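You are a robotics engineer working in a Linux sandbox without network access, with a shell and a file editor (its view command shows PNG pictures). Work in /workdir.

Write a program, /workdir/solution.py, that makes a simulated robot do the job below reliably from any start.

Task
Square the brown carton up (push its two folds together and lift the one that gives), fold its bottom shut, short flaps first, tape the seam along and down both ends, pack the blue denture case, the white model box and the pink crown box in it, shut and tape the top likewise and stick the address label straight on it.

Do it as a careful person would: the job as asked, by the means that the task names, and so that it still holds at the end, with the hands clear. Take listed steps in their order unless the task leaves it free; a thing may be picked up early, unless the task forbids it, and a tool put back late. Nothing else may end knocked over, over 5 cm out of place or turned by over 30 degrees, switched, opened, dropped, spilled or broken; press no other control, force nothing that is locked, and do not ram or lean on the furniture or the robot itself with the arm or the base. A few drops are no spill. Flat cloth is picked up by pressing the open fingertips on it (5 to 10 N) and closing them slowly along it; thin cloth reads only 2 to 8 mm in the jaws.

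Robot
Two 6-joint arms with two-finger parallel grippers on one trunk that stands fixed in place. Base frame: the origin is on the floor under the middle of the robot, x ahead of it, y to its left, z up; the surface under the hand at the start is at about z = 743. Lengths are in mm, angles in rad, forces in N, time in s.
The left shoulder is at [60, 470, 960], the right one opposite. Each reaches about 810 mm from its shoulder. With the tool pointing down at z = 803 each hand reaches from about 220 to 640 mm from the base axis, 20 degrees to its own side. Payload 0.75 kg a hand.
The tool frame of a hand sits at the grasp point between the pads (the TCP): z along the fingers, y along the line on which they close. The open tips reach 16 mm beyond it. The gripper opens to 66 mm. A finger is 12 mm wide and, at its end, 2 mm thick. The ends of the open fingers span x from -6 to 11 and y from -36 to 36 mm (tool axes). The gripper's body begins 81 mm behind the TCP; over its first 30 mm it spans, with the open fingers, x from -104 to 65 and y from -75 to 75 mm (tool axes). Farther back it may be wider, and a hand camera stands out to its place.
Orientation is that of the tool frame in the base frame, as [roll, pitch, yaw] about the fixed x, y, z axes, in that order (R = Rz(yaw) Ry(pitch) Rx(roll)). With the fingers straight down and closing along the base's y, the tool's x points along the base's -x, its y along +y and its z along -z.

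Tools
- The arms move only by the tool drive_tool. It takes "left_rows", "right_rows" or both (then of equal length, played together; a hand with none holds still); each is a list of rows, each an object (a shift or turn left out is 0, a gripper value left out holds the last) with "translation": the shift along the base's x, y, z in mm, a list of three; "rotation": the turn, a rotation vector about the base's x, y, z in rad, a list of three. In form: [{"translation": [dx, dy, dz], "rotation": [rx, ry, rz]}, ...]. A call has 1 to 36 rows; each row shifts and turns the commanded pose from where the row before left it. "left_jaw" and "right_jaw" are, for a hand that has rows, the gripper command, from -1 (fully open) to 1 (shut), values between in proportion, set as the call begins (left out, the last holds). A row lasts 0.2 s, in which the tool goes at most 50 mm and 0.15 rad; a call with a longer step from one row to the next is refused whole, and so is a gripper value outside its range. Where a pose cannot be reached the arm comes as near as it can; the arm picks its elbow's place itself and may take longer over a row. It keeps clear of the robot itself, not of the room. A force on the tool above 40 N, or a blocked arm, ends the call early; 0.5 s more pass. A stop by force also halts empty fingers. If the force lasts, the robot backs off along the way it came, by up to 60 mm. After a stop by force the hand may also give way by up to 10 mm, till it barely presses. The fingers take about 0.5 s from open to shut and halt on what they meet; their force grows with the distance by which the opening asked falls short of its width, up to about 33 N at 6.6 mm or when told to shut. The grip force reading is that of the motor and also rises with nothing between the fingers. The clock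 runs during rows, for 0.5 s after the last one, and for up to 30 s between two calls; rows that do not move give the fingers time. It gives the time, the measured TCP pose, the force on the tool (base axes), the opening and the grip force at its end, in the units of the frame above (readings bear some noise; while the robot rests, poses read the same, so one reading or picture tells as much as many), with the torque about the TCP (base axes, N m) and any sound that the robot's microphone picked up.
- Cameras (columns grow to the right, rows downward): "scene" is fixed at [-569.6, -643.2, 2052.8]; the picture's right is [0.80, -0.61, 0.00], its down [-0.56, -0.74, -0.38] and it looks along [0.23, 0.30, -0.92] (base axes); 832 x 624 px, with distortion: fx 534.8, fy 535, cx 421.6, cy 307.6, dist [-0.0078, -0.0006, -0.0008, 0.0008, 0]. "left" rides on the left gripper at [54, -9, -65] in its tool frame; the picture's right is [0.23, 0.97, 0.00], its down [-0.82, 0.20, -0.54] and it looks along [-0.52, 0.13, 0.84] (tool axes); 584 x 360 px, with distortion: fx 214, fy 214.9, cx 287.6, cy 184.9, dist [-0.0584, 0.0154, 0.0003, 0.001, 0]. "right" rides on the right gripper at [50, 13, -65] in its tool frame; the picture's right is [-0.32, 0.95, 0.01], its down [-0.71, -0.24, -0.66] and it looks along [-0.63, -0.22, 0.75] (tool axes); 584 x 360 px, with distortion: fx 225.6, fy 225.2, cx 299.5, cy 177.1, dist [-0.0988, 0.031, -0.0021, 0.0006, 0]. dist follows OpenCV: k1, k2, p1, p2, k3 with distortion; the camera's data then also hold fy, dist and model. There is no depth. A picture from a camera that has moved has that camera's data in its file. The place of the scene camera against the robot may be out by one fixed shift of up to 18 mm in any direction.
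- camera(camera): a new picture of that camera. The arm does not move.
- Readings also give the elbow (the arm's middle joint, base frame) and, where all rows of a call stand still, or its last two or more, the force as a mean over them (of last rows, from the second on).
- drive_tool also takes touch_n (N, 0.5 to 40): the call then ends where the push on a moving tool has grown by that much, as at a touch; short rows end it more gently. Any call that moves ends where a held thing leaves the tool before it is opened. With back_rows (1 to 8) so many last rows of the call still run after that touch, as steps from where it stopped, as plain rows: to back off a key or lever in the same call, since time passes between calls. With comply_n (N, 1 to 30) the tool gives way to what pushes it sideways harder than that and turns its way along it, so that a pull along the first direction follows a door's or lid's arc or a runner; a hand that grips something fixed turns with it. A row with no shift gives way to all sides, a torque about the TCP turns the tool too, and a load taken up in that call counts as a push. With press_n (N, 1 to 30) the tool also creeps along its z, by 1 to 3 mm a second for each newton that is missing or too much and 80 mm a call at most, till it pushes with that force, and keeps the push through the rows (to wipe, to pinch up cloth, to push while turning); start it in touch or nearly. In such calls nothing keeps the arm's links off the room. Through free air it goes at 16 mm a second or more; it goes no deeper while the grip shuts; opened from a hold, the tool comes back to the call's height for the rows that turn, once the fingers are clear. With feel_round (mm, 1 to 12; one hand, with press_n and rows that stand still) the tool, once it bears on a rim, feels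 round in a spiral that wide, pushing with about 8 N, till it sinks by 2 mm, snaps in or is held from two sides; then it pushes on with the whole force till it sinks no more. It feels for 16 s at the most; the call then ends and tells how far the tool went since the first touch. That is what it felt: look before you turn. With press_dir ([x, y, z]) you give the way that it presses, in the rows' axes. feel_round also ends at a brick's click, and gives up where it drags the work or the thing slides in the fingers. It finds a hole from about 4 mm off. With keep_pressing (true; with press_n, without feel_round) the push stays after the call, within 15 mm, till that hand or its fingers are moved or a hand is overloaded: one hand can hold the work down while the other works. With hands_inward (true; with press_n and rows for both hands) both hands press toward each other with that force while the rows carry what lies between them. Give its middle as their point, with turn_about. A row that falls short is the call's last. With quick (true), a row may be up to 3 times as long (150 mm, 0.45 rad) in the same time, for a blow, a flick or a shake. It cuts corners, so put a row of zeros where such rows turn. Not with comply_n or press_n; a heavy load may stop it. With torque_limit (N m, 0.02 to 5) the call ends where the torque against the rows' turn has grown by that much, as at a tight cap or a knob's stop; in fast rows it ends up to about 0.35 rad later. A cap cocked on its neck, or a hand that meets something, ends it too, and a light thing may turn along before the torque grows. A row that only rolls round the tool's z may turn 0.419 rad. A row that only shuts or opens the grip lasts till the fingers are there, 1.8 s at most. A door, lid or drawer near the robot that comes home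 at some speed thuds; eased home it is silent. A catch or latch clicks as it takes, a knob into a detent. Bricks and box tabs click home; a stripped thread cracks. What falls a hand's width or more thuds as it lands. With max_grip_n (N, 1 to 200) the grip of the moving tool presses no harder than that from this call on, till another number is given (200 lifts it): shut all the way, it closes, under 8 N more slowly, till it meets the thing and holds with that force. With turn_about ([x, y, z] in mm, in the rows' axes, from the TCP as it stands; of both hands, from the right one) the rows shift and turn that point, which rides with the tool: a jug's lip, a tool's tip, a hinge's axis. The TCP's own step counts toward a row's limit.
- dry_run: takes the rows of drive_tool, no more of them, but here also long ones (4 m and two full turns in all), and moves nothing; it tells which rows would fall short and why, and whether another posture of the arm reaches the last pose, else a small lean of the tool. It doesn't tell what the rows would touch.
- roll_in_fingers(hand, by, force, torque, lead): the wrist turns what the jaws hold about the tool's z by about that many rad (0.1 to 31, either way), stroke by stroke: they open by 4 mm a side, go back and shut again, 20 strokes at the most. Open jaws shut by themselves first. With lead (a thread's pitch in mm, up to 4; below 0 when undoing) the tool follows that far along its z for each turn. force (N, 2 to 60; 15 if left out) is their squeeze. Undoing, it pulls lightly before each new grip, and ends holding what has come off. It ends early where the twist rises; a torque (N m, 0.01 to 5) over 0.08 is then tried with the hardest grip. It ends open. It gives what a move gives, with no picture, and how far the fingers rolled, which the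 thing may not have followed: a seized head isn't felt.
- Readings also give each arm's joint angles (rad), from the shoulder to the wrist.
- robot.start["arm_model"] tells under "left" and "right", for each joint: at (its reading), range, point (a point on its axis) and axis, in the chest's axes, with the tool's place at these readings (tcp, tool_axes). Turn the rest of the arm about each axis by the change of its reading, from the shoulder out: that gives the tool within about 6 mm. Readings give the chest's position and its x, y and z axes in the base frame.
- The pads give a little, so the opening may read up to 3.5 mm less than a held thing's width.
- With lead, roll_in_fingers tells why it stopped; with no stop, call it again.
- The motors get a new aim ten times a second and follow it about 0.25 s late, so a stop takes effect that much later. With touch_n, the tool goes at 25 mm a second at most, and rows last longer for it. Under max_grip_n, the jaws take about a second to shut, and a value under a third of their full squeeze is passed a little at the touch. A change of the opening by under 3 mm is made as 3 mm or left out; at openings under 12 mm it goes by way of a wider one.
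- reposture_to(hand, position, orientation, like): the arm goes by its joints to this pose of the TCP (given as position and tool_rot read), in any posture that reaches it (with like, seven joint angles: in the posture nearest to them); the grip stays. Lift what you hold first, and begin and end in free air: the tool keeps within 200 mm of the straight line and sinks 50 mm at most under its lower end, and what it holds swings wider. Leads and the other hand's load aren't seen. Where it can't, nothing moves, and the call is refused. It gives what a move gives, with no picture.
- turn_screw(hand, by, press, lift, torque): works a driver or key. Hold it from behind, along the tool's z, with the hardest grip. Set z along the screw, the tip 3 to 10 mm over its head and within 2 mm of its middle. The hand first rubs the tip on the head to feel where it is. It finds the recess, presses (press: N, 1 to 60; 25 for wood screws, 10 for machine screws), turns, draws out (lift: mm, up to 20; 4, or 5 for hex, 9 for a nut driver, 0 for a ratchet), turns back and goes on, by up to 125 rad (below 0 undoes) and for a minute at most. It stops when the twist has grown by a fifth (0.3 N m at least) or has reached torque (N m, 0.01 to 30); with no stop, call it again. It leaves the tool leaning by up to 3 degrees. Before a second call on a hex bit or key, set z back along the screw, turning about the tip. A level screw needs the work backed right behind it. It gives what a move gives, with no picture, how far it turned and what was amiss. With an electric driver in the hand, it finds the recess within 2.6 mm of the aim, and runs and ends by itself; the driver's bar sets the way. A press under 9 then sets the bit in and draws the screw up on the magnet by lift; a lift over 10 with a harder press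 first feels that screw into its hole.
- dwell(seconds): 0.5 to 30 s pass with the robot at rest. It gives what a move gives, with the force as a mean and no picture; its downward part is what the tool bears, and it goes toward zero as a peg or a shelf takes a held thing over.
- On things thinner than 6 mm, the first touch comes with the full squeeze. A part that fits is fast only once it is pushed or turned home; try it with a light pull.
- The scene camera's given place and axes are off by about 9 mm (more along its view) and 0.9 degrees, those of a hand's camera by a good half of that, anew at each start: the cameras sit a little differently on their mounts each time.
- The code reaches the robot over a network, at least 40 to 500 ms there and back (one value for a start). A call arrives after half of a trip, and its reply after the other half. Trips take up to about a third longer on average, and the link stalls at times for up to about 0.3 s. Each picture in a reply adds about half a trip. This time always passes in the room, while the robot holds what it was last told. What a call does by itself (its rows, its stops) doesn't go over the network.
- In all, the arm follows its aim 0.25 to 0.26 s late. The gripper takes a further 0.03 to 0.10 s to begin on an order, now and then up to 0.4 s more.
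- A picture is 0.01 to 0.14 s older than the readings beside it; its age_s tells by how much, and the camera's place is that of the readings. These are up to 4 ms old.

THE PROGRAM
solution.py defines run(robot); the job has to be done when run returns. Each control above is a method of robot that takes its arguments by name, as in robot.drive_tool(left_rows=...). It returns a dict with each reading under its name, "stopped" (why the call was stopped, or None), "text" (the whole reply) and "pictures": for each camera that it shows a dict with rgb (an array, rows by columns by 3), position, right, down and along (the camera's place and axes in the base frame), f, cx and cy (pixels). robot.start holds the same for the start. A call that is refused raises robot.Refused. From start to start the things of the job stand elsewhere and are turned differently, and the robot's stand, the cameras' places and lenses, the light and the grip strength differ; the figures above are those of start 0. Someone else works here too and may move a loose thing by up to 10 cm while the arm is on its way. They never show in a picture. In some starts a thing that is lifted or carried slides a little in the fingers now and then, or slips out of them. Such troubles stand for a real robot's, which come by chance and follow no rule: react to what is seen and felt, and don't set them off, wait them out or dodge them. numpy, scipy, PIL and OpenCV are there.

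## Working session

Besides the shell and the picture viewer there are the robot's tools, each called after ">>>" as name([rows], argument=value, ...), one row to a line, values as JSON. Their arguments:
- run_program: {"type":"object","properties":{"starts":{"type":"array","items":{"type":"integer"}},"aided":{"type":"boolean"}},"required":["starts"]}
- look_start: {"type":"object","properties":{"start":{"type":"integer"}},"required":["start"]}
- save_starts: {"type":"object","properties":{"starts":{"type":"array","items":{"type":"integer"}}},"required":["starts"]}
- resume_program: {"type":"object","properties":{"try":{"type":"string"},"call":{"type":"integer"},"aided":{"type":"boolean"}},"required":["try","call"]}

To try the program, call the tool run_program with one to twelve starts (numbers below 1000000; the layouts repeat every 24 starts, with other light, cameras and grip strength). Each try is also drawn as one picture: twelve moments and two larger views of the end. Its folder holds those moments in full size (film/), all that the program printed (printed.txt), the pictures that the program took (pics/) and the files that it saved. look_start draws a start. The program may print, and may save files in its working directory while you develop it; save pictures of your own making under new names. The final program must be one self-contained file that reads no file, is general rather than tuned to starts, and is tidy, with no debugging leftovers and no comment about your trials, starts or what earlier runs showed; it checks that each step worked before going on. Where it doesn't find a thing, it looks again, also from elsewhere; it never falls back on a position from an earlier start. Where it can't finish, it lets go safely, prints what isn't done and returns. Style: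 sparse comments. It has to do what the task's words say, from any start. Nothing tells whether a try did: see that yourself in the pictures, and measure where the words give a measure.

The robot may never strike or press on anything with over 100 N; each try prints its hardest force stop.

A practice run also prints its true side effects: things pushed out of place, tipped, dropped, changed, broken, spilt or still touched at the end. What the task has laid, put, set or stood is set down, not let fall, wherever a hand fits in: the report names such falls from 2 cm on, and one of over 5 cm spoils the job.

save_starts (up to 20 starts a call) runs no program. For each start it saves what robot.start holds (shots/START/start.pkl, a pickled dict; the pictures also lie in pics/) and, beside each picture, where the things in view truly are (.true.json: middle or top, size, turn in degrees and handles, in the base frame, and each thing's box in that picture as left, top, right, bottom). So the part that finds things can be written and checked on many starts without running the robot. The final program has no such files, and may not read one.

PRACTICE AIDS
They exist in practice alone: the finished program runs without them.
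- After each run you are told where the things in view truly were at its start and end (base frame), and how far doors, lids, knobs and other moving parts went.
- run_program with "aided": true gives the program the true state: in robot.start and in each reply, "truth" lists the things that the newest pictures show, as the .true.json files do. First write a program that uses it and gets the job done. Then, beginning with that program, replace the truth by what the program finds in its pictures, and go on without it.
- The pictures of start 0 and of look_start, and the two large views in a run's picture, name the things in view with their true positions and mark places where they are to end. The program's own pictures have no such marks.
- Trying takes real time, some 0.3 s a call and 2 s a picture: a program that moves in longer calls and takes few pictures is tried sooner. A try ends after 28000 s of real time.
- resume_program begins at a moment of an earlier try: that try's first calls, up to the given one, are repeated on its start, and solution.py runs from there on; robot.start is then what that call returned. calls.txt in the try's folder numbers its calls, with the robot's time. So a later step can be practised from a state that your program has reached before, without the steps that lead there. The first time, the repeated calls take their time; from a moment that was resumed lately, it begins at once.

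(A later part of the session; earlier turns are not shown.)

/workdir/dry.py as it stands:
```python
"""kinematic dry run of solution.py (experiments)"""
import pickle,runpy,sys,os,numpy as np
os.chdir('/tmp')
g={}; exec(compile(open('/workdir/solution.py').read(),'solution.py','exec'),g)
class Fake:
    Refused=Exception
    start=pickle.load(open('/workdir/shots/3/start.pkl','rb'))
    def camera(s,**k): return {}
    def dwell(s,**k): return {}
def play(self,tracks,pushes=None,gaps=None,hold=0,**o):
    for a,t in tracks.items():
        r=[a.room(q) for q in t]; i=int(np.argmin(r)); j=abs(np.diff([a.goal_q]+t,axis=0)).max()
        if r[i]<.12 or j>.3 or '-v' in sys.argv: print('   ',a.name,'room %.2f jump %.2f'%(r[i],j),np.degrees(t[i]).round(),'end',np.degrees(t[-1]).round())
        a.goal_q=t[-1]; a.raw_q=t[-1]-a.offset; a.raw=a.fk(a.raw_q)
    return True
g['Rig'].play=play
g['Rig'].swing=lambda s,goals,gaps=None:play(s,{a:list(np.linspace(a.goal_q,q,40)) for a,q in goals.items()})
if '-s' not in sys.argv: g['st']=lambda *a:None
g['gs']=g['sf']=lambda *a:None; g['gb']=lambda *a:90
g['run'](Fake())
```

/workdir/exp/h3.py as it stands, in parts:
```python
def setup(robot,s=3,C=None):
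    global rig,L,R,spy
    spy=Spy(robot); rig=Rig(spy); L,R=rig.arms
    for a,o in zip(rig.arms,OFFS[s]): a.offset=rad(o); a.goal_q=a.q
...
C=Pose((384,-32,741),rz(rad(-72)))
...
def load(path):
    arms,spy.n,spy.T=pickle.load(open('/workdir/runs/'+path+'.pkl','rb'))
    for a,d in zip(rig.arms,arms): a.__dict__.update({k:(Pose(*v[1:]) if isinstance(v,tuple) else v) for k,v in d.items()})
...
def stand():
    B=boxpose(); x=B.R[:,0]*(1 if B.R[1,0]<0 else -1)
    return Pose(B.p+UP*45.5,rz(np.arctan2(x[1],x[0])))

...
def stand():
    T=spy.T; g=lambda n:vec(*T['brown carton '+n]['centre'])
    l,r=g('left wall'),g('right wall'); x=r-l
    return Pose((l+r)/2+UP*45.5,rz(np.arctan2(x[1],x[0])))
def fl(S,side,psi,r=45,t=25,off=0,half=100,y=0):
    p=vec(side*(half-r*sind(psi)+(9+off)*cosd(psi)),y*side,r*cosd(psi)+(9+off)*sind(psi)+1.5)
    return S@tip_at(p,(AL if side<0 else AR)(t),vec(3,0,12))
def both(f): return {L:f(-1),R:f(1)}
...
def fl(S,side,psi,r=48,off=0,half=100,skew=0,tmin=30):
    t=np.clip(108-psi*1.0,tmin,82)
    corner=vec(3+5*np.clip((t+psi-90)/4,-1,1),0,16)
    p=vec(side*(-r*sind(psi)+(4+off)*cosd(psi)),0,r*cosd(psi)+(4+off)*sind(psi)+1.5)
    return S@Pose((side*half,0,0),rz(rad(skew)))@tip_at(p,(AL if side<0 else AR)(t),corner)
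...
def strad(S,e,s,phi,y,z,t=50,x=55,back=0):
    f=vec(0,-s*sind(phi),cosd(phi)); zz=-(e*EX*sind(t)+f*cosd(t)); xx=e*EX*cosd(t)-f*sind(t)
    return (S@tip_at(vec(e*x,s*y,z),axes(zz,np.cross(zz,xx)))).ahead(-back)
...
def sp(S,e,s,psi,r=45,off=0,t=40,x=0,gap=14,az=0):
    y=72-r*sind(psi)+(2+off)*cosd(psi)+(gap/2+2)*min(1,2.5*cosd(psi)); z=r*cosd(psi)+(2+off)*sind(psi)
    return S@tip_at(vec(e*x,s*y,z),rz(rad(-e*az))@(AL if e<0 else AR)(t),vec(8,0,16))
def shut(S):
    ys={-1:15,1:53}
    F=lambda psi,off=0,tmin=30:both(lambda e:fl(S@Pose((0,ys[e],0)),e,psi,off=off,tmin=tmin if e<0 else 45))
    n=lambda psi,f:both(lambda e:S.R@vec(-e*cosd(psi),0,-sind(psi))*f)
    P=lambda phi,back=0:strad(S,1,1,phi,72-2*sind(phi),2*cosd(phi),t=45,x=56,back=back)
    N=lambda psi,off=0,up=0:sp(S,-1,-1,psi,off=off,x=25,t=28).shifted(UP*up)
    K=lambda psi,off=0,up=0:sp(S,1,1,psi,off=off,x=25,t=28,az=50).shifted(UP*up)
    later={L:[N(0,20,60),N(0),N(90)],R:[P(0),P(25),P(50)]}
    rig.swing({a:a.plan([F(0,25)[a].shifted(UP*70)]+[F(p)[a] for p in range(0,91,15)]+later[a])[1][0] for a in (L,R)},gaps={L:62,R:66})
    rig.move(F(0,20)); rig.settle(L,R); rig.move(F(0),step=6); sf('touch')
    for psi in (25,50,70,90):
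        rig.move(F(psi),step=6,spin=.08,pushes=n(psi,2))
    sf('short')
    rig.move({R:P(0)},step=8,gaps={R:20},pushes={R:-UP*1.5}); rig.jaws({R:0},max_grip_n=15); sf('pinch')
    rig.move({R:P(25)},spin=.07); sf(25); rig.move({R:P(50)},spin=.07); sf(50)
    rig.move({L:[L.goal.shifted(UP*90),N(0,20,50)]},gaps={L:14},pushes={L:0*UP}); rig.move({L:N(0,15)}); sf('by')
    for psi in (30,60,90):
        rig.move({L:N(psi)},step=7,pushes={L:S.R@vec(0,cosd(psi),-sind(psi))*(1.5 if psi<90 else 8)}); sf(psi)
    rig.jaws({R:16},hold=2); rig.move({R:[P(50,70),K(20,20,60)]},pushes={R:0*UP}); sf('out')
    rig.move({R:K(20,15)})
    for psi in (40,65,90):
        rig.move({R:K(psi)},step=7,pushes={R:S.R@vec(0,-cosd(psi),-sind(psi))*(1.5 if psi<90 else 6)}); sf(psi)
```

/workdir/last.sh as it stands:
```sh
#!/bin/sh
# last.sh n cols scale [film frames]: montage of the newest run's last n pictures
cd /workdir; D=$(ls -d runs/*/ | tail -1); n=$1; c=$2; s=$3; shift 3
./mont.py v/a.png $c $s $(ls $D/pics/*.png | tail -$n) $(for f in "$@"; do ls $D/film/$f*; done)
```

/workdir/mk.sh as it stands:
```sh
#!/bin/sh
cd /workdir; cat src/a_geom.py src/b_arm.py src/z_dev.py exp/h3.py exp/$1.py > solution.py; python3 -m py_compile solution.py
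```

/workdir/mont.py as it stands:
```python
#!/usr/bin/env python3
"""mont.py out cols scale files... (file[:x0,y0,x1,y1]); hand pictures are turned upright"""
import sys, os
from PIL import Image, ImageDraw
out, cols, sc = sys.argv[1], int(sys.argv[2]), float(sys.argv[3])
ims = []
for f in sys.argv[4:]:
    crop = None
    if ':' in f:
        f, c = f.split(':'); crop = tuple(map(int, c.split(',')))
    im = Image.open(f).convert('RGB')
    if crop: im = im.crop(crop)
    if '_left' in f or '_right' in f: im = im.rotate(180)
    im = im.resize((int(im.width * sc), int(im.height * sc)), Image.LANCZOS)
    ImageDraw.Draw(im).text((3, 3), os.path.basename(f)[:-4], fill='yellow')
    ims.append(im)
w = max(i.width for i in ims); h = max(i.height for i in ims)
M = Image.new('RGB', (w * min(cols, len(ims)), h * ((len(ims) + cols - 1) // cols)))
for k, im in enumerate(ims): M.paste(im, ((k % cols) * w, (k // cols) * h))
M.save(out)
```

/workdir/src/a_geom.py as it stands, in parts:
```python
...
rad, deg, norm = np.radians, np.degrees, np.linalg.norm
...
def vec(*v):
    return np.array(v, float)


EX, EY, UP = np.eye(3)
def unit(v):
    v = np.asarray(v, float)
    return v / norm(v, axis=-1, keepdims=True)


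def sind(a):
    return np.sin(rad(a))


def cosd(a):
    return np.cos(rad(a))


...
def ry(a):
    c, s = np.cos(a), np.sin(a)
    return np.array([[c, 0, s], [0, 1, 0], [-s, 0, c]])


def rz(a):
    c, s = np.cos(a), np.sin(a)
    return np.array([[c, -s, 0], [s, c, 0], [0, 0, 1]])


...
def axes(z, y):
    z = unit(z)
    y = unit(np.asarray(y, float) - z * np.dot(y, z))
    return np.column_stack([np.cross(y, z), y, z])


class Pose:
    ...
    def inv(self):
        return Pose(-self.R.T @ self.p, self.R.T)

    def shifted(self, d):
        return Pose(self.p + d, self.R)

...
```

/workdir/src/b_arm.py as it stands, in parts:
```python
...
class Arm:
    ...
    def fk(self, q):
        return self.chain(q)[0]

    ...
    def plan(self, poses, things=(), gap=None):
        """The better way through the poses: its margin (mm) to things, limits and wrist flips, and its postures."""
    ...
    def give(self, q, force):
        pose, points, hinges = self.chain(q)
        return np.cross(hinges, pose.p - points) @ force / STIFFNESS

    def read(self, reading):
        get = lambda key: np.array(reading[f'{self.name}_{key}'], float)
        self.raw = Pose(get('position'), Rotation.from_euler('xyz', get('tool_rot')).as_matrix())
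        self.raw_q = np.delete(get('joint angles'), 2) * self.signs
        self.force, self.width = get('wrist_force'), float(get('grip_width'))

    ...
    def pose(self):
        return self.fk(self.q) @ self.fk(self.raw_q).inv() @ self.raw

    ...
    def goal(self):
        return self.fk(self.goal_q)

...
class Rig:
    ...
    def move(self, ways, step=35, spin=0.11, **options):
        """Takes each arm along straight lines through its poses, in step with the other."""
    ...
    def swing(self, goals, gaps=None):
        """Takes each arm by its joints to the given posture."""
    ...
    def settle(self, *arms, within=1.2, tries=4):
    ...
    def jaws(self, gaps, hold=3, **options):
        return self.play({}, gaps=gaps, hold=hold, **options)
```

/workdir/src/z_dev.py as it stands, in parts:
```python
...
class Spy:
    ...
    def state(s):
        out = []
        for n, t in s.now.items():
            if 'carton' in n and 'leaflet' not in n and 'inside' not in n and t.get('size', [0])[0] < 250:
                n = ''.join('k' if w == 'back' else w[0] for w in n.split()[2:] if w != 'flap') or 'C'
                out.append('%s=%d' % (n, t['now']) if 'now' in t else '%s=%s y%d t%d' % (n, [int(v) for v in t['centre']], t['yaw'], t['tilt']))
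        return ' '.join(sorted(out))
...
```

>>> resume_program(try="024_start3", call=50, aided=true)

```text
start 3: the program ran to its end; ended at 154 s after 29 calls; force stops 0; side effects: none; picture: runs/036_start3/film.png
truly, at the start (base frame, mm): brown carton middle [384.0, -32.0, 743.0], turned -72.0 degrees; blue denture case middle [373.0, 136.0, 761.0], turned 132.0 degrees; brown carton inside top [347.0, -44.0, 815.0], turned -72.0 degrees; white model box middle [559.0, 181.0, 765.0], turned -59.0 degrees; pink crown box middle [458.0, 172.0, 754.0], turned 147.0 degrees; address label middle [696.0, 163.0, 816.0], turned -87.0 degrees; brown carton back bottom flap middle [351.0, -190.0, 752.0], turned to 0.0 degrees (shut 90.0, open 0.0); brown carton front bottom flap middle [307.0, -57.0, 743.0], turned to 0.0 degrees (shut 90.0, open 0.0); brown carton left bottom flap middle [301.0, -28.0, 749.0], turned to 0.0 degrees (shut 90.0, open 0.0); brown carton back wall middle [428.0, -164.0, 752.0], turned to 178.0 degrees (shut 90.0, open 0.0); brown carton left wall middle [375.0, -3.0, 749.0], turned to 2.0 degrees (shut 90.0, open 0.0); brown carton right bottom flap middle [365.0, -217.0, 745.0], turned to -0.0 degrees (shut 90.0, open 0.0); brown carton left top flap middle [448.0, 21.0, 749.0], turned to 0.0 degrees (shut 90.0, open 0.0); brown carton right wall middle [438.0, -193.0, 745.0], turned to 2.0 degrees (shut 90.0, open 0.0); brown carton back top flap middle [506.0, -139.0, 752.0], turned to 0.0 degrees (shut 90.0, open 0.0); brown carton front top flap middle [461.0, -6.0, 743.0], turned to 0.0 degrees (shut 90.0, open 0.0)
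truly, at the end (base frame, mm): brown carton middle [399.0, -58.0, 858.0], turned -106.0 degrees; blue denture case middle [381.0, 145.0, 761.0], turned 136.0 degrees; brown carton inside top [468.0, -78.0, 897.0], turned -106.0 degrees; white model box middle [559.0, 181.0, 765.0], turned -59.0 degrees; pink crown box middle [458.0, 172.0, 754.0], turned 147.0 degrees; address label middle [696.0, 163.0, 816.0], turned -87.0 degrees; brown carton front bottom flap middle [405.0, -59.0, 939.0], turned to 8.5 degrees (shut 90.0, open 0.0); brown carton back bottom flap middle [528.0, -96.0, 938.0], turned to 15.7 degrees (shut 90.0, open 0.0); brown carton left bottom flap middle [487.0, -14.0, 907.0], turned to 77.9 degrees (shut 90.0, open 0.0); brown carton right bottom flap middle [450.0, -142.0, 906.0], turned to 80.0 degrees (shut 90.0, open 0.0); brown carton back wall middle [537.0, -98.0, 858.0], turned to 90.4 degrees (shut 90.0, open 0.0); brown carton left wall middle [497.0, 20.0, 858.0], turned to 89.6 degrees (shut 90.0, open 0.0); brown carton right wall middle [440.0, -176.0, 858.0], turned to 89.6 degrees (shut 90.0, open 0.0); brown carton front top flap middle [400.0, -58.0, 776.0], turned to 1.2 degrees (shut 90.0, open 0.0); brown carton back top flap middle [537.0, -98.0, 776.0], turned to -0.0 degrees (shut 90.0, open 0.0); brown carton left top flap middle [497.0, 20.0, 780.0], turned to -0.0 degrees (shut 90.0, open 0.0)
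truly, parts that move: brown carton back bottom flap turns from 90 (shut) to 0 (open) degrees: 0 at the start, -1.9 to 41.4 on the way, 15.7 at the end; brown carton front bottom flap turns from 90 (shut) to 0 (open) degrees: 0 at the start, -17.6 to 23.7 on the way, 8.5 at the end; brown carton left bottom flap turns from 90 (shut) to 0 (open) degrees: 0 at the start, 0 to 84.7 on the way, 77.9 at the end; brown carton back wall turns from 90 (shut) to 0 (open) degrees: 178 at the start, 89.3 to 178 on the way, 90.4 at the end; brown carton left wall turns from 90 (shut) to 0 (open) degrees: 2 at the start, 2 to 90.7 on the way, 89.6 at the end; brown carton right bottom flap turns from 90 (shut) to 0 (open) degrees: -0 at the start, -0 to 91 on the way, 80 at the end; brown carton left top flap turns from 90 (shut) to 0 (open) degrees: 0 at the start, 0 to 0 on the way, -0 at the end; brown carton right wall turns from 90 (shut) to 0 (open) degrees: 2 at the start, 2 to 90.7 on the way, 89.6 at the end
[420.  -64.5 903.5] -69.3453956238801
57 touch [-7.  3.] [ 2. -3.] [ 1. -1. -4.] C=[350, -81, 858] y-69 t90 lb=1 lw=84
61 short [-13.   6.] [3. 6.] [ 7. -8.  1.] C=[355, -85, 858] y-70 t90 ft=1 kb=-1 lb=71 lw=89 rb=81
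63 pinch [-10.   5.] [1. 6.] [ 2. -1.  3.] C=[355, -84, 858] y-70 t90 lb=73 lw=88 rb=87
64 25 [-7.  3.] [1. 4.] [ 5. -6.  4.] C=[359, -82, 858] y-73 t90 kb=16 lb=76 lw=89 rb=89
65 50 [-4.  2.] [2. 4.] [ 11. -10.   6.] C=[369, -76, 858] y-77 t89 fb=-17 kb=40 lb=84 lw=88 rb=90
67 by [2. 2.] [1. 2.] [ 4. -3.  5.] C=[361, -69, 858] y-77 t90 fb=-4 kb=41 lb=83 lw=88 rb=89
68 30 [-12.   1.] [2. 0.] [ 4. -3.  5.] C=[361, -68, 858] y-77 t90 fb=9 kb=41 lb=83 lw=88 rb=89
69 60 [3. 7.] [-1.  0.] [ 5. -3.  5.] C=[362, -68, 858] y-77 t90 fb=19 kb=41 lb=84 lw=88 rb=89
70 90 [-4. 12.] [-0.  0.] [ 8. -7.  5.] C=[367, -67, 858] y-79 t90 fb=23 ft=-1 kb=41 lb=84 lw=89 rb=89
72 out [-0.  7.] [ 5. -4.] [ 0. -0.  2.] C=[401, -59, 868] y-101 t90 fb=13 ft=-1 kb=19 lb=79 lw=89 rb=82
74 40 [1. 9.] [-4. -1.] [ 1. -1. -6.] C=[398, -61, 866] y-101 t90 fb=12 kb=16 kt=1 lb=78 lw=89 rb=80
75 65 [0. 8.] [-4. -0.] [-1. -1. -4.] C=[398, -61, 866] y-102 t90 fb=13 kb=16 kt=1 lb=78 lw=89 rb=80
76 90 [1. 8.] [-2.  6.] [ 3. -2.  3.] C=[393, -62, 864] y-103 t90 fb=12 ft=1 kb=15 lb=78 lw=89 rb=80
saved a at call 76
[463.5 -78.  909. ] -102.80426606528675
77 off [-7. -4.] [ 0. -3.] [ 0. -1. -0.] C=[399, -58, 858] y-106 t90 fb=8 ft=1 kb=15 lb=77 lw=89 rb=80
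saved b at call 79
```

```bash
cd /workdir; ./last.sh 1 3 1 06 09
```

```text
(no output)
```

View /workdir/v/a.png

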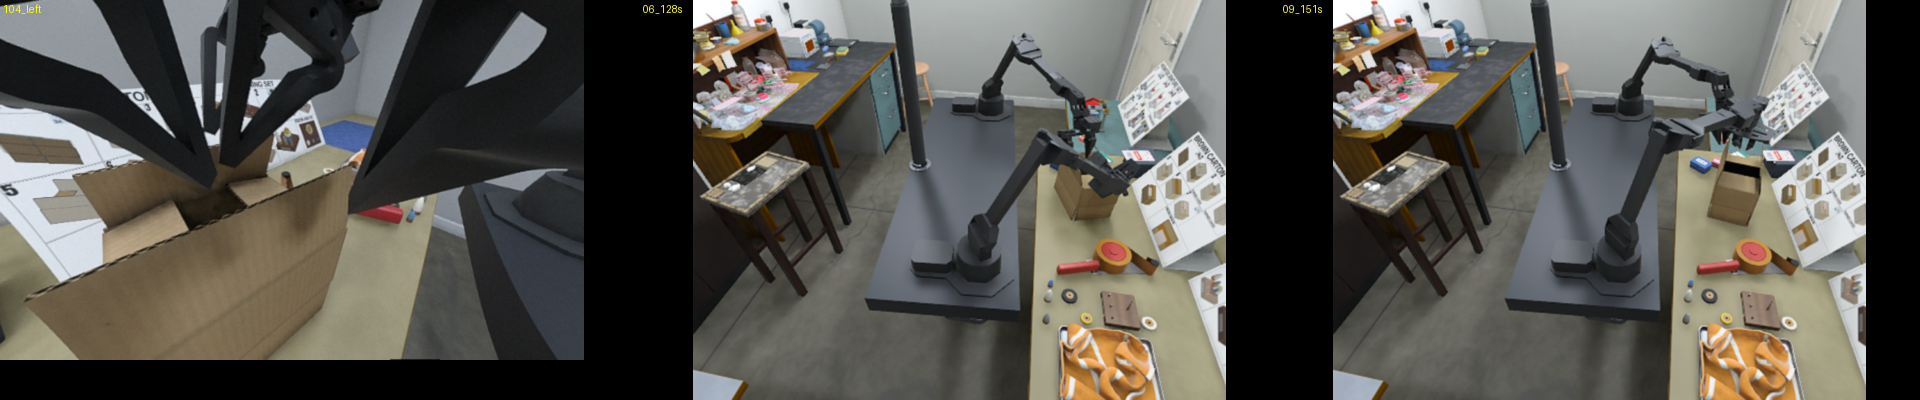

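```bash
cd /workdir; python3 - <<'E'
s=open('exp/h3.py').read()
i=s.index('def shut(S)'); a,b=s[:i],s[i:]
b=b.replace("ys={-1:15,1:53}","ys={-1:7,1:53}").replace("gaps={L:62,R:66}","gaps={L:36,R:66}").replace("(25,50,70,90)","(25,50,70,95)").replace("n(psi,2)","n(psi,3)")
b=b.replace(",max_grip_n=15","").replace("sp(S,-1,-1,psi,off","sp(S,-1,-1,psi,r=57-psi/9,off").replace("sp(S,1,1,psi,off","sp(S,1,1,psi,r=57-psi/9,off").replace("(1.5 if psi<90","(3 if psi<90").replace("pushes={R:-UP*1.5}","pushes={R:-UP*3}")
b+='''
def sf(tag): print(spy.n,tag,*[(C.R.T@(a.pose.p-a.goal.p)).round() for a in (L,R)],' '.join(w for w in spy.state().split() if not w.endswith('=0') and w[:2] not in('kw','rw')))
'''
open('exp/h3.py','w').write(a+b)
E
./mk.sh e22; python3 dry.py
```

```text
[420.  -64.5 903.5] -69.3453956238801
    right room 0.03 jump 0.02 [  10.   44.   64. -103. -102.  115.] end [  11.   44.   62. -100.  -97.   73.]
    left room 0.36 jump 0.33 [ -45.   21.  115. -141.   40.  153.] end [-47.  20. 102. -85.  19.  97.]
    left room 0.75 jump 0.34 [-50.  27.  83. -20.  36.  32.] end [-50.  27.  83. -20.  36.  32.]
saved a at call 50
[420.  -64.5 903.5] -69.3453956238801
saved b at call 51
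```

>>> resume_program(try="024_start3", call=50, aided=true)

```text
start 3: the program ran to its end; ended at 153 s after 28 calls; force stops 0; side effects: none; picture: runs/037_start3/film.png
truly, at the start (base frame, mm): brown carton middle [384.0, -32.0, 743.0], turned -72.0 degrees; blue denture case middle [373.0, 136.0, 761.0], turned 132.0 degrees; brown carton inside top [347.0, -44.0, 815.0], turned -72.0 degrees; white model box middle [559.0, 181.0, 765.0], turned -59.0 degrees; pink crown box middle [458.0, 172.0, 754.0], turned 147.0 degrees; address label middle [696.0, 163.0, 816.0], turned -87.0 degrees; brown carton back bottom flap middle [351.0, -190.0, 752.0], turned to 0.0 degrees (shut 90.0, open 0.0); brown carton front bottom flap middle [307.0, -57.0, 743.0], turned to 0.0 degrees (shut 90.0, open 0.0); brown carton left bottom flap middle [301.0, -28.0, 749.0], turned to 0.0 degrees (shut 90.0, open 0.0); brown carton back wall middle [428.0, -164.0, 752.0], turned to 178.0 degrees (shut 90.0, open 0.0); brown carton left wall middle [375.0, -3.0, 749.0], turned to 2.0 degrees (shut 90.0, open 0.0); brown carton right bottom flap middle [365.0, -217.0, 745.0], turned to -0.0 degrees (shut 90.0, open 0.0); brown carton left top flap middle [448.0, 21.0, 749.0], turned to 0.0 degrees (shut 90.0, open 0.0); brown carton right wall middle [438.0, -193.0, 745.0], turned to 2.0 degrees (shut 90.0, open 0.0); brown carton back top flap middle [506.0, -139.0, 752.0], turned to 0.0 degrees (shut 90.0, open 0.0); brown carton front top flap middle [461.0, -6.0, 743.0], turned to 0.0 degrees (shut 90.0, open 0.0)
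truly, at the end (base frame, mm): brown carton middle [388.0, -48.0, 858.0], turned -127.0 degrees; blue denture case middle [381.0, 145.0, 761.0], turned 136.0 degrees; brown carton inside top [445.0, -92.0, 897.0], turned -127.0 degrees; white model box middle [559.0, 181.0, 765.0], turned -59.0 degrees; address label middle [696.0, 163.0, 816.0], turned -87.0 degrees; brown carton front bottom flap middle [393.0, -52.0, 938.0], turned to 9.9 degrees (shut 90.0, open 0.0); brown carton back bottom flap middle [482.0, -125.0, 931.0], turned to 38.4 degrees (shut 90.0, open 0.0); brown carton left bottom flap middle [484.0, -40.0, 904.0], turned to 83.3 degrees (shut 90.0, open 0.0); brown carton right bottom flap middle [405.0, -147.0, 901.0], turned to 87.6 degrees (shut 90.0, open 0.0); brown carton back wall middle [500.0, -139.0, 858.0], turned to 91.8 degrees (shut 90.0, open 0.0); brown carton left wall middle [506.0, -12.0, 858.0], turned to 88.2 degrees (shut 90.0, open 0.0); brown carton right wall middle [383.0, -175.0, 858.0], turned to 88.2 degrees (shut 90.0, open 0.0); brown carton front top flap middle [388.0, -48.0, 776.0], turned to -0.0 degrees (shut 90.0, open 0.0); brown carton left top flap middle [506.0, -12.0, 780.0], turned to 0.0 degrees (shut 90.0, open 0.0); brown carton back top flap middle [499.0, -138.0, 776.0], turned to 1.5 degrees (shut 90.0, open 0.0); brown carton right top flap middle [383.0, -174.0, 780.0], turned to 0.2 degrees (shut 90.0, open 0.0)
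truly, parts that move: brown carton back bottom flap turns from 90 (shut) to 0 (open) degrees: 0 at the start, -0.3 to 85.3 on the way, 38.4 at the end; brown carton front bottom flap turns from 90 (shut) to 0 (open) degrees: 0 at the start, 0 to 28.5 on the way, 9.9 at the end; brown carton left bottom flap turns from 90 (shut) to 0 (open) degrees: 0 at the start, 0 to 89.9 on the way, 83.3 at the end; brown carton back wall turns from 90 (shut) to 0 (open) degrees: 178 at the start, 88.2 to 178 on the way, 91.8 at the end; brown carton left wall turns from 90 (shut) to 0 (open) degrees: 2 at the start, 2 to 91.8 on the way, 88.2 at the end; brown carton right bottom flap turns from 90 (shut) to 0 (open) degrees: -0 at the start, -0 to 91 on the way, 87.6 at the end; brown carton left top flap turns from 90 (shut) to 0 (open) degrees: 0 at the start, 0 to 0 on the way, 0 at the end; brown carton right wall turns from 90 (shut) to 0 (open) degrees: 2 at the start, 2 to 91.8 on the way, 88.2 at the end
[420.  -64.5 903.5] -69.3453956238801
56 touch [-1.  1.  0.] [ 1.  1. -3.] C=[350, -80, 858] y-69 t90 lw=84
60 short [-2.  3.  1.] [5. 3. 2.] C=[353, -83, 858] y-69 t90 ft=1 lb=86 lw=89 rb=86
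62 pinch [-1.  1.  0.] [-2. -1.  3.] C=[350, -82, 858] y-69 t90 lb=87 lw=89 rb=86
63 25 [-1. -1. -1.] [-1. -0.  3.] C=[352, -82, 858] y-70 t90 kb=17 kt=1 lb=88 lw=89 rb=88
64 50 [ 1. -8. -2.] [4. 3. 4.] C=[361, -76, 858] y-75 t90 kb=41 kt=1 lb=89 lw=91 rb=91
66 by [-1. -2.  2.] [3. 2. 4.] C=[360, -76, 858] y-75 t90 kb=47 kt=1 lb=87 lw=91 rb=90
67 30 [-1. -3.  1.] [5. 3. 4.] C=[362, -77, 858] y-75 t90 fb=15 kb=48 kt=1 lb=87 lw=91 rb=90
68 60 [  4. -13.   9.] [6. 4. 4.] C=[363, -77, 858] y-75 t90 fb=25 kb=48 kt=1 lb=87 lw=91 rb=90
69 90 [  9. -34.  11.] [7. 4. 4.] C=[364, -77, 858] y-76 t90 fb=27 ft=-1 kb=48 kt=1 lb=88 lw=91 rb=90
71 out [  9. -25.  10.] [1. 0. 2.] C=[373, -74, 857] y-81 t90 fb=24 ft=-7 kb=22 lb=83 lw=89 rb=82
73 40 [ 10. -38.  10.] [ 3.  9. 15.] C=[360, -78, 857] y-83 t90 fb=23 ft=5 kb=30 lb=83 lw=89 rb=83
74 65 [ 10. -31.  10.] [2. 2. 6.] C=[367, -77, 858] y-84 t90 fb=21 ft=-1 kb=65 kt=3 lb=87 lw=88 rb=88
75 90 [ 10. -31.  10.] [3. 5. 8.] C=[367, -77, 858] y-84 t90 fb=21 ft=-1 kb=85 kt=2 lb=89 lw=88 rb=89
saved a at call 75
[438.5 -70.5 903.5] -84.0938588862295
76 off [-1.  1.  1.] [-0. -1. -1.] C=[388, -48, 858] y-127 t90 fb=9 kb=38 kt=1 lb=83 lw=88 rb=87
saved b at call 78
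```

```bash
cd /workdir
cat >> exp/h3.py <<'E'
def shove(a,pose,n,f,most=9):
    rig.move({a:pose},step=7,pushes={a:n*f})
    for _ in range(3):
        lag=(a.goal.p-a.pose.p)@n
        if abs(lag)<3: break
        soft=(a.fk(a.goal_q+a.give(a.goal_q,n)).p-a.goal.p)@n
        f=np.clip(f+.8*lag/soft,0,most); rig.play({},pushes={a:n*f},hold=1)
    return f
def shut(S):
    ys={-1:5,1:53}
    F=lambda psi,off=0,tmin=30:both(lambda e:fl(S@Pose((0,ys[e],0)),e,psi,off=off,tmin=tmin if e<0 else 45))
    n=lambda psi,f:both(lambda e:S.R@vec(-e*cosd(psi),0,-sind(psi))*f)
    S0=S
    P=lambda phi,back=0:strad(S0,1,1,phi,72-2*sind(phi),2*cosd(phi),t=45,x=56,back=back)
    N=lambda psi,off=0,up=0:sp(S,-1,-1,psi,r=57-psi/9,off=off,x=25,t=28).shifted(UP*up)
    K=lambda psi,off=0,up=0:sp(S,1,1,psi,r=57-psi/9,off=off,x=25,t=28,az=50).shifted(UP*up)
    later={L:[N(0,20,60),N(0),N(90)],R:[P(0),P(25),P(50)]}
    rig.swing({a:a.plan([F(0,25)[a].shifted(UP*70)]+[F(p)[a] for p in range(0,91,15)]+later[a])[1][0] for a in (L,R)},gaps={L:36,R:66})
    rig.move(F(0,20)); rig.settle(L,R); rig.move(F(0),step=6); sf('touch')
    for psi in (25,50,70,95):
        rig.move(F(psi),step=6,spin=.08,pushes=n(psi,3))
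    sf('short')
    rig.move({R:P(0)},step=8,gaps={R:20,L:12},pushes={R:-UP*3}); rig.jaws({R:0}); sf('pinch')
    rig.move({R:P(35)},spin=.07); sf(35)
    rig.move({L:[L.goal.shifted(UP*90),N(0,20,50)],R:P(50)},gaps={L:14},pushes={L:0*UP}); S=stand(); rig.move({L:N(0,15)}); sf('by')
    f=3.5
    for psi in (25,50,72):
        f=shove(L,N(psi),S.R@vec(0,cosd(psi),-sind(psi)),f); sf((psi,round(f,1)))
    rig.move({L:N(90)},step=7,pushes={L:-UP*9}); sf(90)
    rig.jaws({R:16},hold=2); rig.move({R:[P(50,70),K(20,20,60)]},pushes={R:0*UP}); sf('out'); S=stand()
    rig.move({R:K(20,15)}); f=3.5
    for psi in (35,55,75):
        f=shove(R,K(psi),S.R@vec(0,-cosd(psi),-sind(psi)),f); sf((psi,round(f,1)))
    rig.move({R:K(90)},step=7,pushes={R:-UP*9}); sf(90)
E
./mk.sh e22; python3 dry.py >/dev/null
```

```text
(no output)
```

>>> resume_program(try="024_start3", call=50, aided=true)

```text
start 3: the program ran to its end; ended at 164 s after 36 calls; force stops 4, the hardest at 42 N; side effects: none; picture: runs/038_start3/film.png
truly, at the start (base frame, mm): brown carton middle [384.0, -32.0, 743.0], turned -72.0 degrees; blue denture case middle [373.0, 136.0, 761.0], turned 132.0 degrees; brown carton inside top [347.0, -44.0, 815.0], turned -72.0 degrees; white model box middle [559.0, 181.0, 765.0], turned -59.0 degrees; pink crown box middle [458.0, 172.0, 754.0], turned 147.0 degrees; address label middle [696.0, 163.0, 816.0], turned -87.0 degrees; brown carton back bottom flap middle [351.0, -190.0, 752.0], turned to 0.0 degrees (shut 90.0, open 0.0); brown carton front bottom flap middle [307.0, -57.0, 743.0], turned to 0.0 degrees (shut 90.0, open 0.0); brown carton left bottom flap middle [301.0, -28.0, 749.0], turned to 0.0 degrees (shut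 90.0, open 0.0); brown carton back wall middle [428.0, -164.0, 752.0], turned to 178.0 degrees (shut 90.0, open 0.0); brown carton left wall middle [375.0, -3.0, 749.0], turned to 2.0 degrees (shut 90.0, open 0.0); brown carton right bottom flap middle [365.0, -217.0, 745.0], turned to -0.0 degrees (shut 90.0, open 0.0); brown carton left top flap middle [448.0, 21.0, 749.0], turned to 0.0 degrees (shut 90.0, open 0.0); brown carton right wall middle [438.0, -193.0, 745.0], turned to 2.0 degrees (shut 90.0, open 0.0); brown carton back top flap middle [506.0, -139.0, 752.0], turned to 0.0 degrees (shut 90.0, open 0.0); brown carton front top flap middle [461.0, -6.0, 743.0], turned to 0.0 degrees (shut 90.0, open 0.0)
truly, at the end (base frame, mm): brown carton middle [346.0, -84.0, 857.0], turned -77.0 degrees; blue denture case middle [381.0, 145.0, 761.0], turned 136.0 degrees; white model box middle [559.0, 181.0, 765.0], turned -59.0 degrees; address label middle [696.0, 163.0, 816.0], turned -87.0 degrees; brown carton front bottom flap middle [372.0, -78.0, 926.0], turned to 49.1 degrees (shut 90.0, open 0.0); brown carton back bottom flap middle [474.0, -56.0, 937.0], turned to 20.1 degrees (shut 90.0, open 0.0); brown carton left bottom flap middle [401.0, -4.0, 901.0], turned to 87.1 degrees (shut 90.0, open 0.0); brown carton right bottom flap middle [431.0, -133.0, 902.0], turned to 86.1 degrees (shut 90.0, open 0.0); brown carton back wall middle [487.0, -53.0, 858.0], turned to 90.7 degrees (shut 90.0, open 0.0); brown carton right wall middle [439.0, -167.0, 857.0], turned to 89.3 degrees (shut 90.0, open 0.0); brown carton front top flap middle [351.0, -83.0, 776.0], turned to 7.6 degrees (shut 90.0, open 0.0); brown carton back top flap middle [487.0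, -53.0, 776.0], turned to -0.4 degrees (shut 90.0, open 0.0); brown carton right top flap middle [439.0, -167.0, 780.0], turned to 0.0 degrees (shut 90.0, open 0.0); carton leaflet middle [752.0, -158.0, 874.0], turned -92.0 degrees; red tape gun middle [450.0, -368.0, 770.0], turned 13.0 degrees
truly, parts that move: brown carton back bottom flap turns from 90 (shut) to 0 (open) degrees: 0 at the start, -0.5 to 48.1 on the way, 20.1 at the end; brown carton front bottom flap turns from 90 (shut) to 0 (open) degrees: 0 at the start, 0 to 90.4 on the way, 49.1 at the end; brown carton left bottom flap turns from 90 (shut) to 0 (open) degrees: 0 at the start, 0 to 90.1 on the way, 87.1 at the end; brown carton back wall turns from 90 (shut) to 0 (open) degrees: 178 at the start, 89.1 to 178 on the way, 90.7 at the end; brown carton left wall turns from 90 (shut) to 0 (open) degrees: 2 at the start, 2 to 90.9 on the way, 89.3 at the end; brown carton right bottom flap turns from 90 (shut) to 0 (open) degrees: -0 at the start, -0 to 91.8 on the way, 86.1 at the end; brown carton left top flap turns from 90 (shut) to 0 (open) degrees: 0 at the start, 0 to 0.3 on the way, 0.3 at the end; brown carton right wall turns from 90 (shut) to 0 (open) degrees: 2 at the start, 2 to 90.9 on the way, 89.3 at the end
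[420.  -64.5 903.5] -69.3453956238801
59 touch [ 0.  0. -1.] [1. 0. 1.] C=[349, -81, 858] y-69 t90 lb=1 lw=84
63 short [-0.  3.  4.] [6. 2. 3.] C=[357, -93, 858] y-69 t90 lb=80 lw=90 rb=86
65 pinch [-1.  5.  3.] [-3. -3.  3.] C=[351, -93, 858] y-67 t90 lb=82 lw=87 rb=90
66 35 [1. 0. 2.] [-1. -1.  3.] C=[354, -92, 858] y-69 t90 kb=28 kt=1 lb=83 lw=88 rb=90
68 by [0. 1. 3.] [2. 1. 9.] C=[359, -87, 857] y-70 t88 ft=-5 kb=42 kt=1 lb=83 lw=87 rb=91
70 (25, np.float64(4.8)) [0. 4. 7.] [10.  4.  7.] C=[366, -82, 858] y-76 t89 fb=18 ft=-2 kb=44 kt=1 lb=84 lw=88 rb=90
73 (50, np.float64(7.4)) [0. 6. 3.] [8. 3. 7.] C=[366, -79, 859] y-78 t90 fb=42 ft=-2 kb=48 kt=1 lb=86 lw=89 rb=89
74 (72, np.float64(7.4)) [0. 5. 1.] [4. 1. 7.] C=[362, -79, 859] y-77 t90 fb=70 ft=1 kb=48 kt=1 lb=88 lw=89 rb=89
75 90 [ 1. -2. -1.] [2. 0. 7.] C=[361, -81, 858] y-75 t89 fb=90 ft=3 kb=47 kt=1 lb=89 lw=89 rb=89
77 out [ 0.  2. -2.] [ 1. -0.  2.] C=[363, -77, 858] y-77 t90 fb=90 kb=20 kt=2 lb=89 lw=89 rb=89
   #80 stopped in row 2 (right hand): the force on the tool passed its limit at 42 N (the readings are from after the stop) (hand on the other arm); the commanded pose is now the measured one
80 (35, np.float64(9.0)) [ -1. -15.  -3.] [ 1.  1. -1.] C=[346, -81, 856] y-77 t89 fb=90 ft=12 kb=20 lb=90 lw=89 rb=90
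   #81 stopped in row 11 (right hand): the force on the tool passed its limit at 40 N (the readings are from after the stop) (hand on the other arm); the commanded pose is now the measured one
81 (55, np.float64(9.0)) [ -2. -23.  -5.] [-0. -0.  1.] C=[338, -83, 854] y-77 t89 fb=90 ft=18 kb=20 kt=-2 lb=90 lw=89 rb=90
   #82 stopped in row 11 (right hand): the force on the tool passed its limit at 40 N (the readings are from after the stop) (hand on the other arm); the commanded pose is now the measured one
82 (75, np.float64(9.0)) [ -2. -25.  -5.] [0. 0. 0.] C=[337, -83, 854] y-77 t88 fb=90 ft=19 kb=20 kt=-1 lb=90 lw=89 rb=90
   #83 stopped in row 11 (right hand): the force on the tool passed its limit at 40 N (the readings are from after the stop) (hand on the other arm); the commanded pose is now the measured one
83 90 [ -2. -26.  -5.] [-0.  0.  0.] C=[337, -83, 854] y-77 t88 fb=90 ft=19 kb=20 kt=-1 lb=90 lw=89 rb=90
saved a at call 83
[407.  -67.5 901.5] -76.9843572348941
84 off [  3. -26.  14.] [-1.  0. 23.] C=[346, -84, 857] y-77 t90 fb=49 ft=7 kb=20 lb=87 lw=89 rb=86
saved b at call 86
```

```bash
cd /workdir
cat > exp/e23.py <<'E'
def run(robot):
    setup(robot)
    D=axes((0,0,-1),(0,1,0)); c=vec(400,-150,950); out=[]
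    rig.swing({R:R.plan([Pose(c,D)])[1][0]})
    p=vec(400,40,990); z=unit(c+UP*90-p); rig.swing({L:L.plan([Pose(p,axes(z,np.cross(UP,z))@ry(rad(38)))])[1][0]})
    for k,gap in ((0,66),(90,66),(90,0),(-90,20)):
        rig.swing({R:R.plan([Pose(c,rz(rad(k))@D)])[1][0]},gaps={R:gap})
        o=spy.camera(camera='left')['pictures']['left']
        cam=L.pose@L.raw.inv()@Pose(o['position'],np.column_stack([o['right'],o['down'],o['along']])); cam=R.pose.inv()@cam
        out.append((o,cam.p,cam.R,gap))
    pickle.dump(out,open('h.pkl','wb'))
E
./mk.sh e23; cat > /tmp/h.py <<'E'
import pickle,glob
exec(open('/workdir/src/a_geom.py').read()); exec(open('/workdir/src/b_arm.py').read())
out=[]
for i,(o,p,R,gap) in enumerate(pickle.load(open('/workdir/runs/039_start3/h.pkl','rb'))):
    s=2; U,V=np.meshgrid(np.arange(-120,100,1/s),np.arange(-260,30,1/s)); P=np.zeros((*U.shape,3)); k=0 if i==0 else 1; P[...,k]=U; P[...,2]=V
    if i==0: P[...,1]=0
    K=np.array([[o['f'],0,o['cx']],[0,o['fy'],o['cy']],[0,0,1]])
    uv=cv2.projectPoints(Pose(p,R).inv()@P.reshape(-1,3),np.zeros(3),np.zeros(3),K,np.array(o['dist']))[0].reshape(*U.shape,2).astype('f4')
    im=cv2.remap(np.ascontiguousarray(o['rgb'][...,::-1]),uv,None,cv2.INTER_CUBIC); im=(255*(im/255.)**.55).astype('u1')
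    for u in range(-120,100,20):
        cv2.putText(im,str(u),((u+120)*s-10,10),0,.35,(255,0,0))
        for v in range(-260,30,20): cv2.circle(im,((u+120)*s,(v+260)*s),1,(0,255,255),-1); cv2.putText(im,str(v),(0,(v+260)*s+4),0,.35,(255,0,0))
    out.append(im); print(p)
cv2.imwrite('/workdir/v/a.png',np.hstack(out))
E
```

```text
(no output)
```

>>> run_program(starts=[3], aided=true)

```text
start 3: the program ran to its end; ended at 19 s after 14 calls; force stops 0; side effects: none; picture: runs/039_start3/film.png
truly, at the start (base frame, mm): brown carton middle [384.0, -32.0, 743.0], turned -72.0 degrees; blue denture case middle [373.0, 136.0, 761.0], turned 132.0 degrees; brown carton inside top [347.0, -44.0, 815.0], turned -72.0 degrees; white model box middle [559.0, 181.0, 765.0], turned -59.0 degrees; pink crown box middle [458.0, 172.0, 754.0], turned 147.0 degrees; address label middle [696.0, 163.0, 816.0], turned -87.0 degrees; brown carton back bottom flap middle [351.0, -190.0, 752.0], turned to 0.0 degrees (shut 90.0, open 0.0); brown carton front bottom flap middle [307.0, -57.0, 743.0], turned to 0.0 degrees (shut 90.0, open 0.0); brown carton left bottom flap middle [301.0, -28.0, 749.0], turned to 0.0 degrees (shut 90.0, open 0.0); brown carton back wall middle [428.0, -164.0, 752.0], turned to 178.0 degrees (shut 90.0, open 0.0); brown carton left wall middle [375.0, -3.0, 749.0], turned to 2.0 degrees (shut 90.0, open 0.0); brown carton right bottom flap middle [365.0, -217.0, 745.0], turned to -0.0 degrees (shut 90.0, open 0.0); brown carton left top flap middle [448.0, 21.0, 749.0], turned to 0.0 degrees (shut 90.0, open 0.0); brown carton right wall middle [438.0, -193.0, 745.0], turned to 2.0 degrees (shut 90.0, open 0.0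); brown carton back top flap middle [506.0, -139.0, 752.0], turned to 0.0 degrees (shut 90.0, open 0.0); brown carton front top flap middle [461.0, -6.0, 743.0], turned to 0.0 degrees (shut 90.0, open 0.0)
truly, at the end (base frame, mm): blue denture case middle [373.0, 136.0, 761.0], turned 132.0 degrees; brown carton inside top [347.0, -44.0, 815.0], turned -72.0 degrees; white model box middle [559.0, 181.0, 765.0], turned -59.0 degrees; pink crown box middle [458.0, 172.0, 754.0], turned 147.0 degrees; address label middle [696.0, 163.0, 816.0], turned -87.0 degrees; brown carton back wall middle [428.0, -164.0, 752.0], turned to 178.0 degrees (shut 90.0, open 0.0); brown carton back bottom flap middle [351.0, -190.0, 752.0], turned to 0.0 degrees (shut 90.0, open 0.0); brown carton right wall middle [438.0, -193.0, 745.0], turned to 2.0 degrees (shut 90.0, open 0.0); brown carton right bottom flap middle [365.0, -217.0, 745.0], turned to -0.0 degrees (shut 90.0, open 0.0); brown carton back top flap middle [506.0, -139.0, 752.0], turned to 0.0 degrees (shut 90.0, open 0.0); brown carton right top flap middle [511.0, -169.0, 745.0], turned to -0.0 degrees (shut 90.0, open 0.0); brown carton front bottom flap middle [307.0, -57.0, 743.0], turned to 0.0 degrees (shut 90.0, open 0.0); brown carton left wall middle [375.0, -3.0, 749.0], turned to 2.0 degrees (shut 90.0, open 0.0); brown carton left top flap middle [448.0, 21.0, 749.0], turned to 0.0 degrees (shut 90.0, open 0.0); brown carton left bottom flap middle [301.0, -28.0, 749.0], turned to 0.0 degrees (shut 90.0, open 0.0); red tape gun middle [449.0, -366.0, 770.0], turned 13.0 degrees
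truly, parts that move: brown carton back bottom flap turns from 90 (shut) to 0 (open) degrees: 0 at the start, 0 to 0 on the way, 0 at the end; brown carton front bottom flap turns from 90 (shut) to 0 (open) degrees: 0 at the start, 0 to 0 on the way, 0 at the end; brown carton left bottom flap turns from 90 (shut) to 0 (open) degrees: 0 at the start, 0 to 0 on the way, 0 at the end; brown carton back wall turns from 90 (shut) to 0 (open) degrees: 178 at the start, 178 to 178 on the way, 178 at the end; brown carton left wall turns from 90 (shut) to 0 (open) degrees: 2 at the start, 2 to 2 on the way, 2 at the end; brown carton right bottom flap turns from 90 (shut) to 0 (open) degrees: -0 at the start, -0 to -0 on the way, -0 at the end; brown carton left top flap turns from 90 (shut) to 0 (open) degrees: 0 at the start, 0 to 0 on the way, 0 at the end; brown carton right wall turns from 90 (shut) to 0 (open) degrees: 2 at the start, 2 to 2 on the way, 2 at the end
```

```bash
cd /workdir; python3 /tmp/h.py
```

```text
[ 24.40359131 272.62285305 -18.71600979]
[-272.77170237   22.7911281   -21.11046905]
[-273.53063085   22.27291994  -22.4073483 ]
[273.81246081 -23.36680655 -24.32274306]
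```

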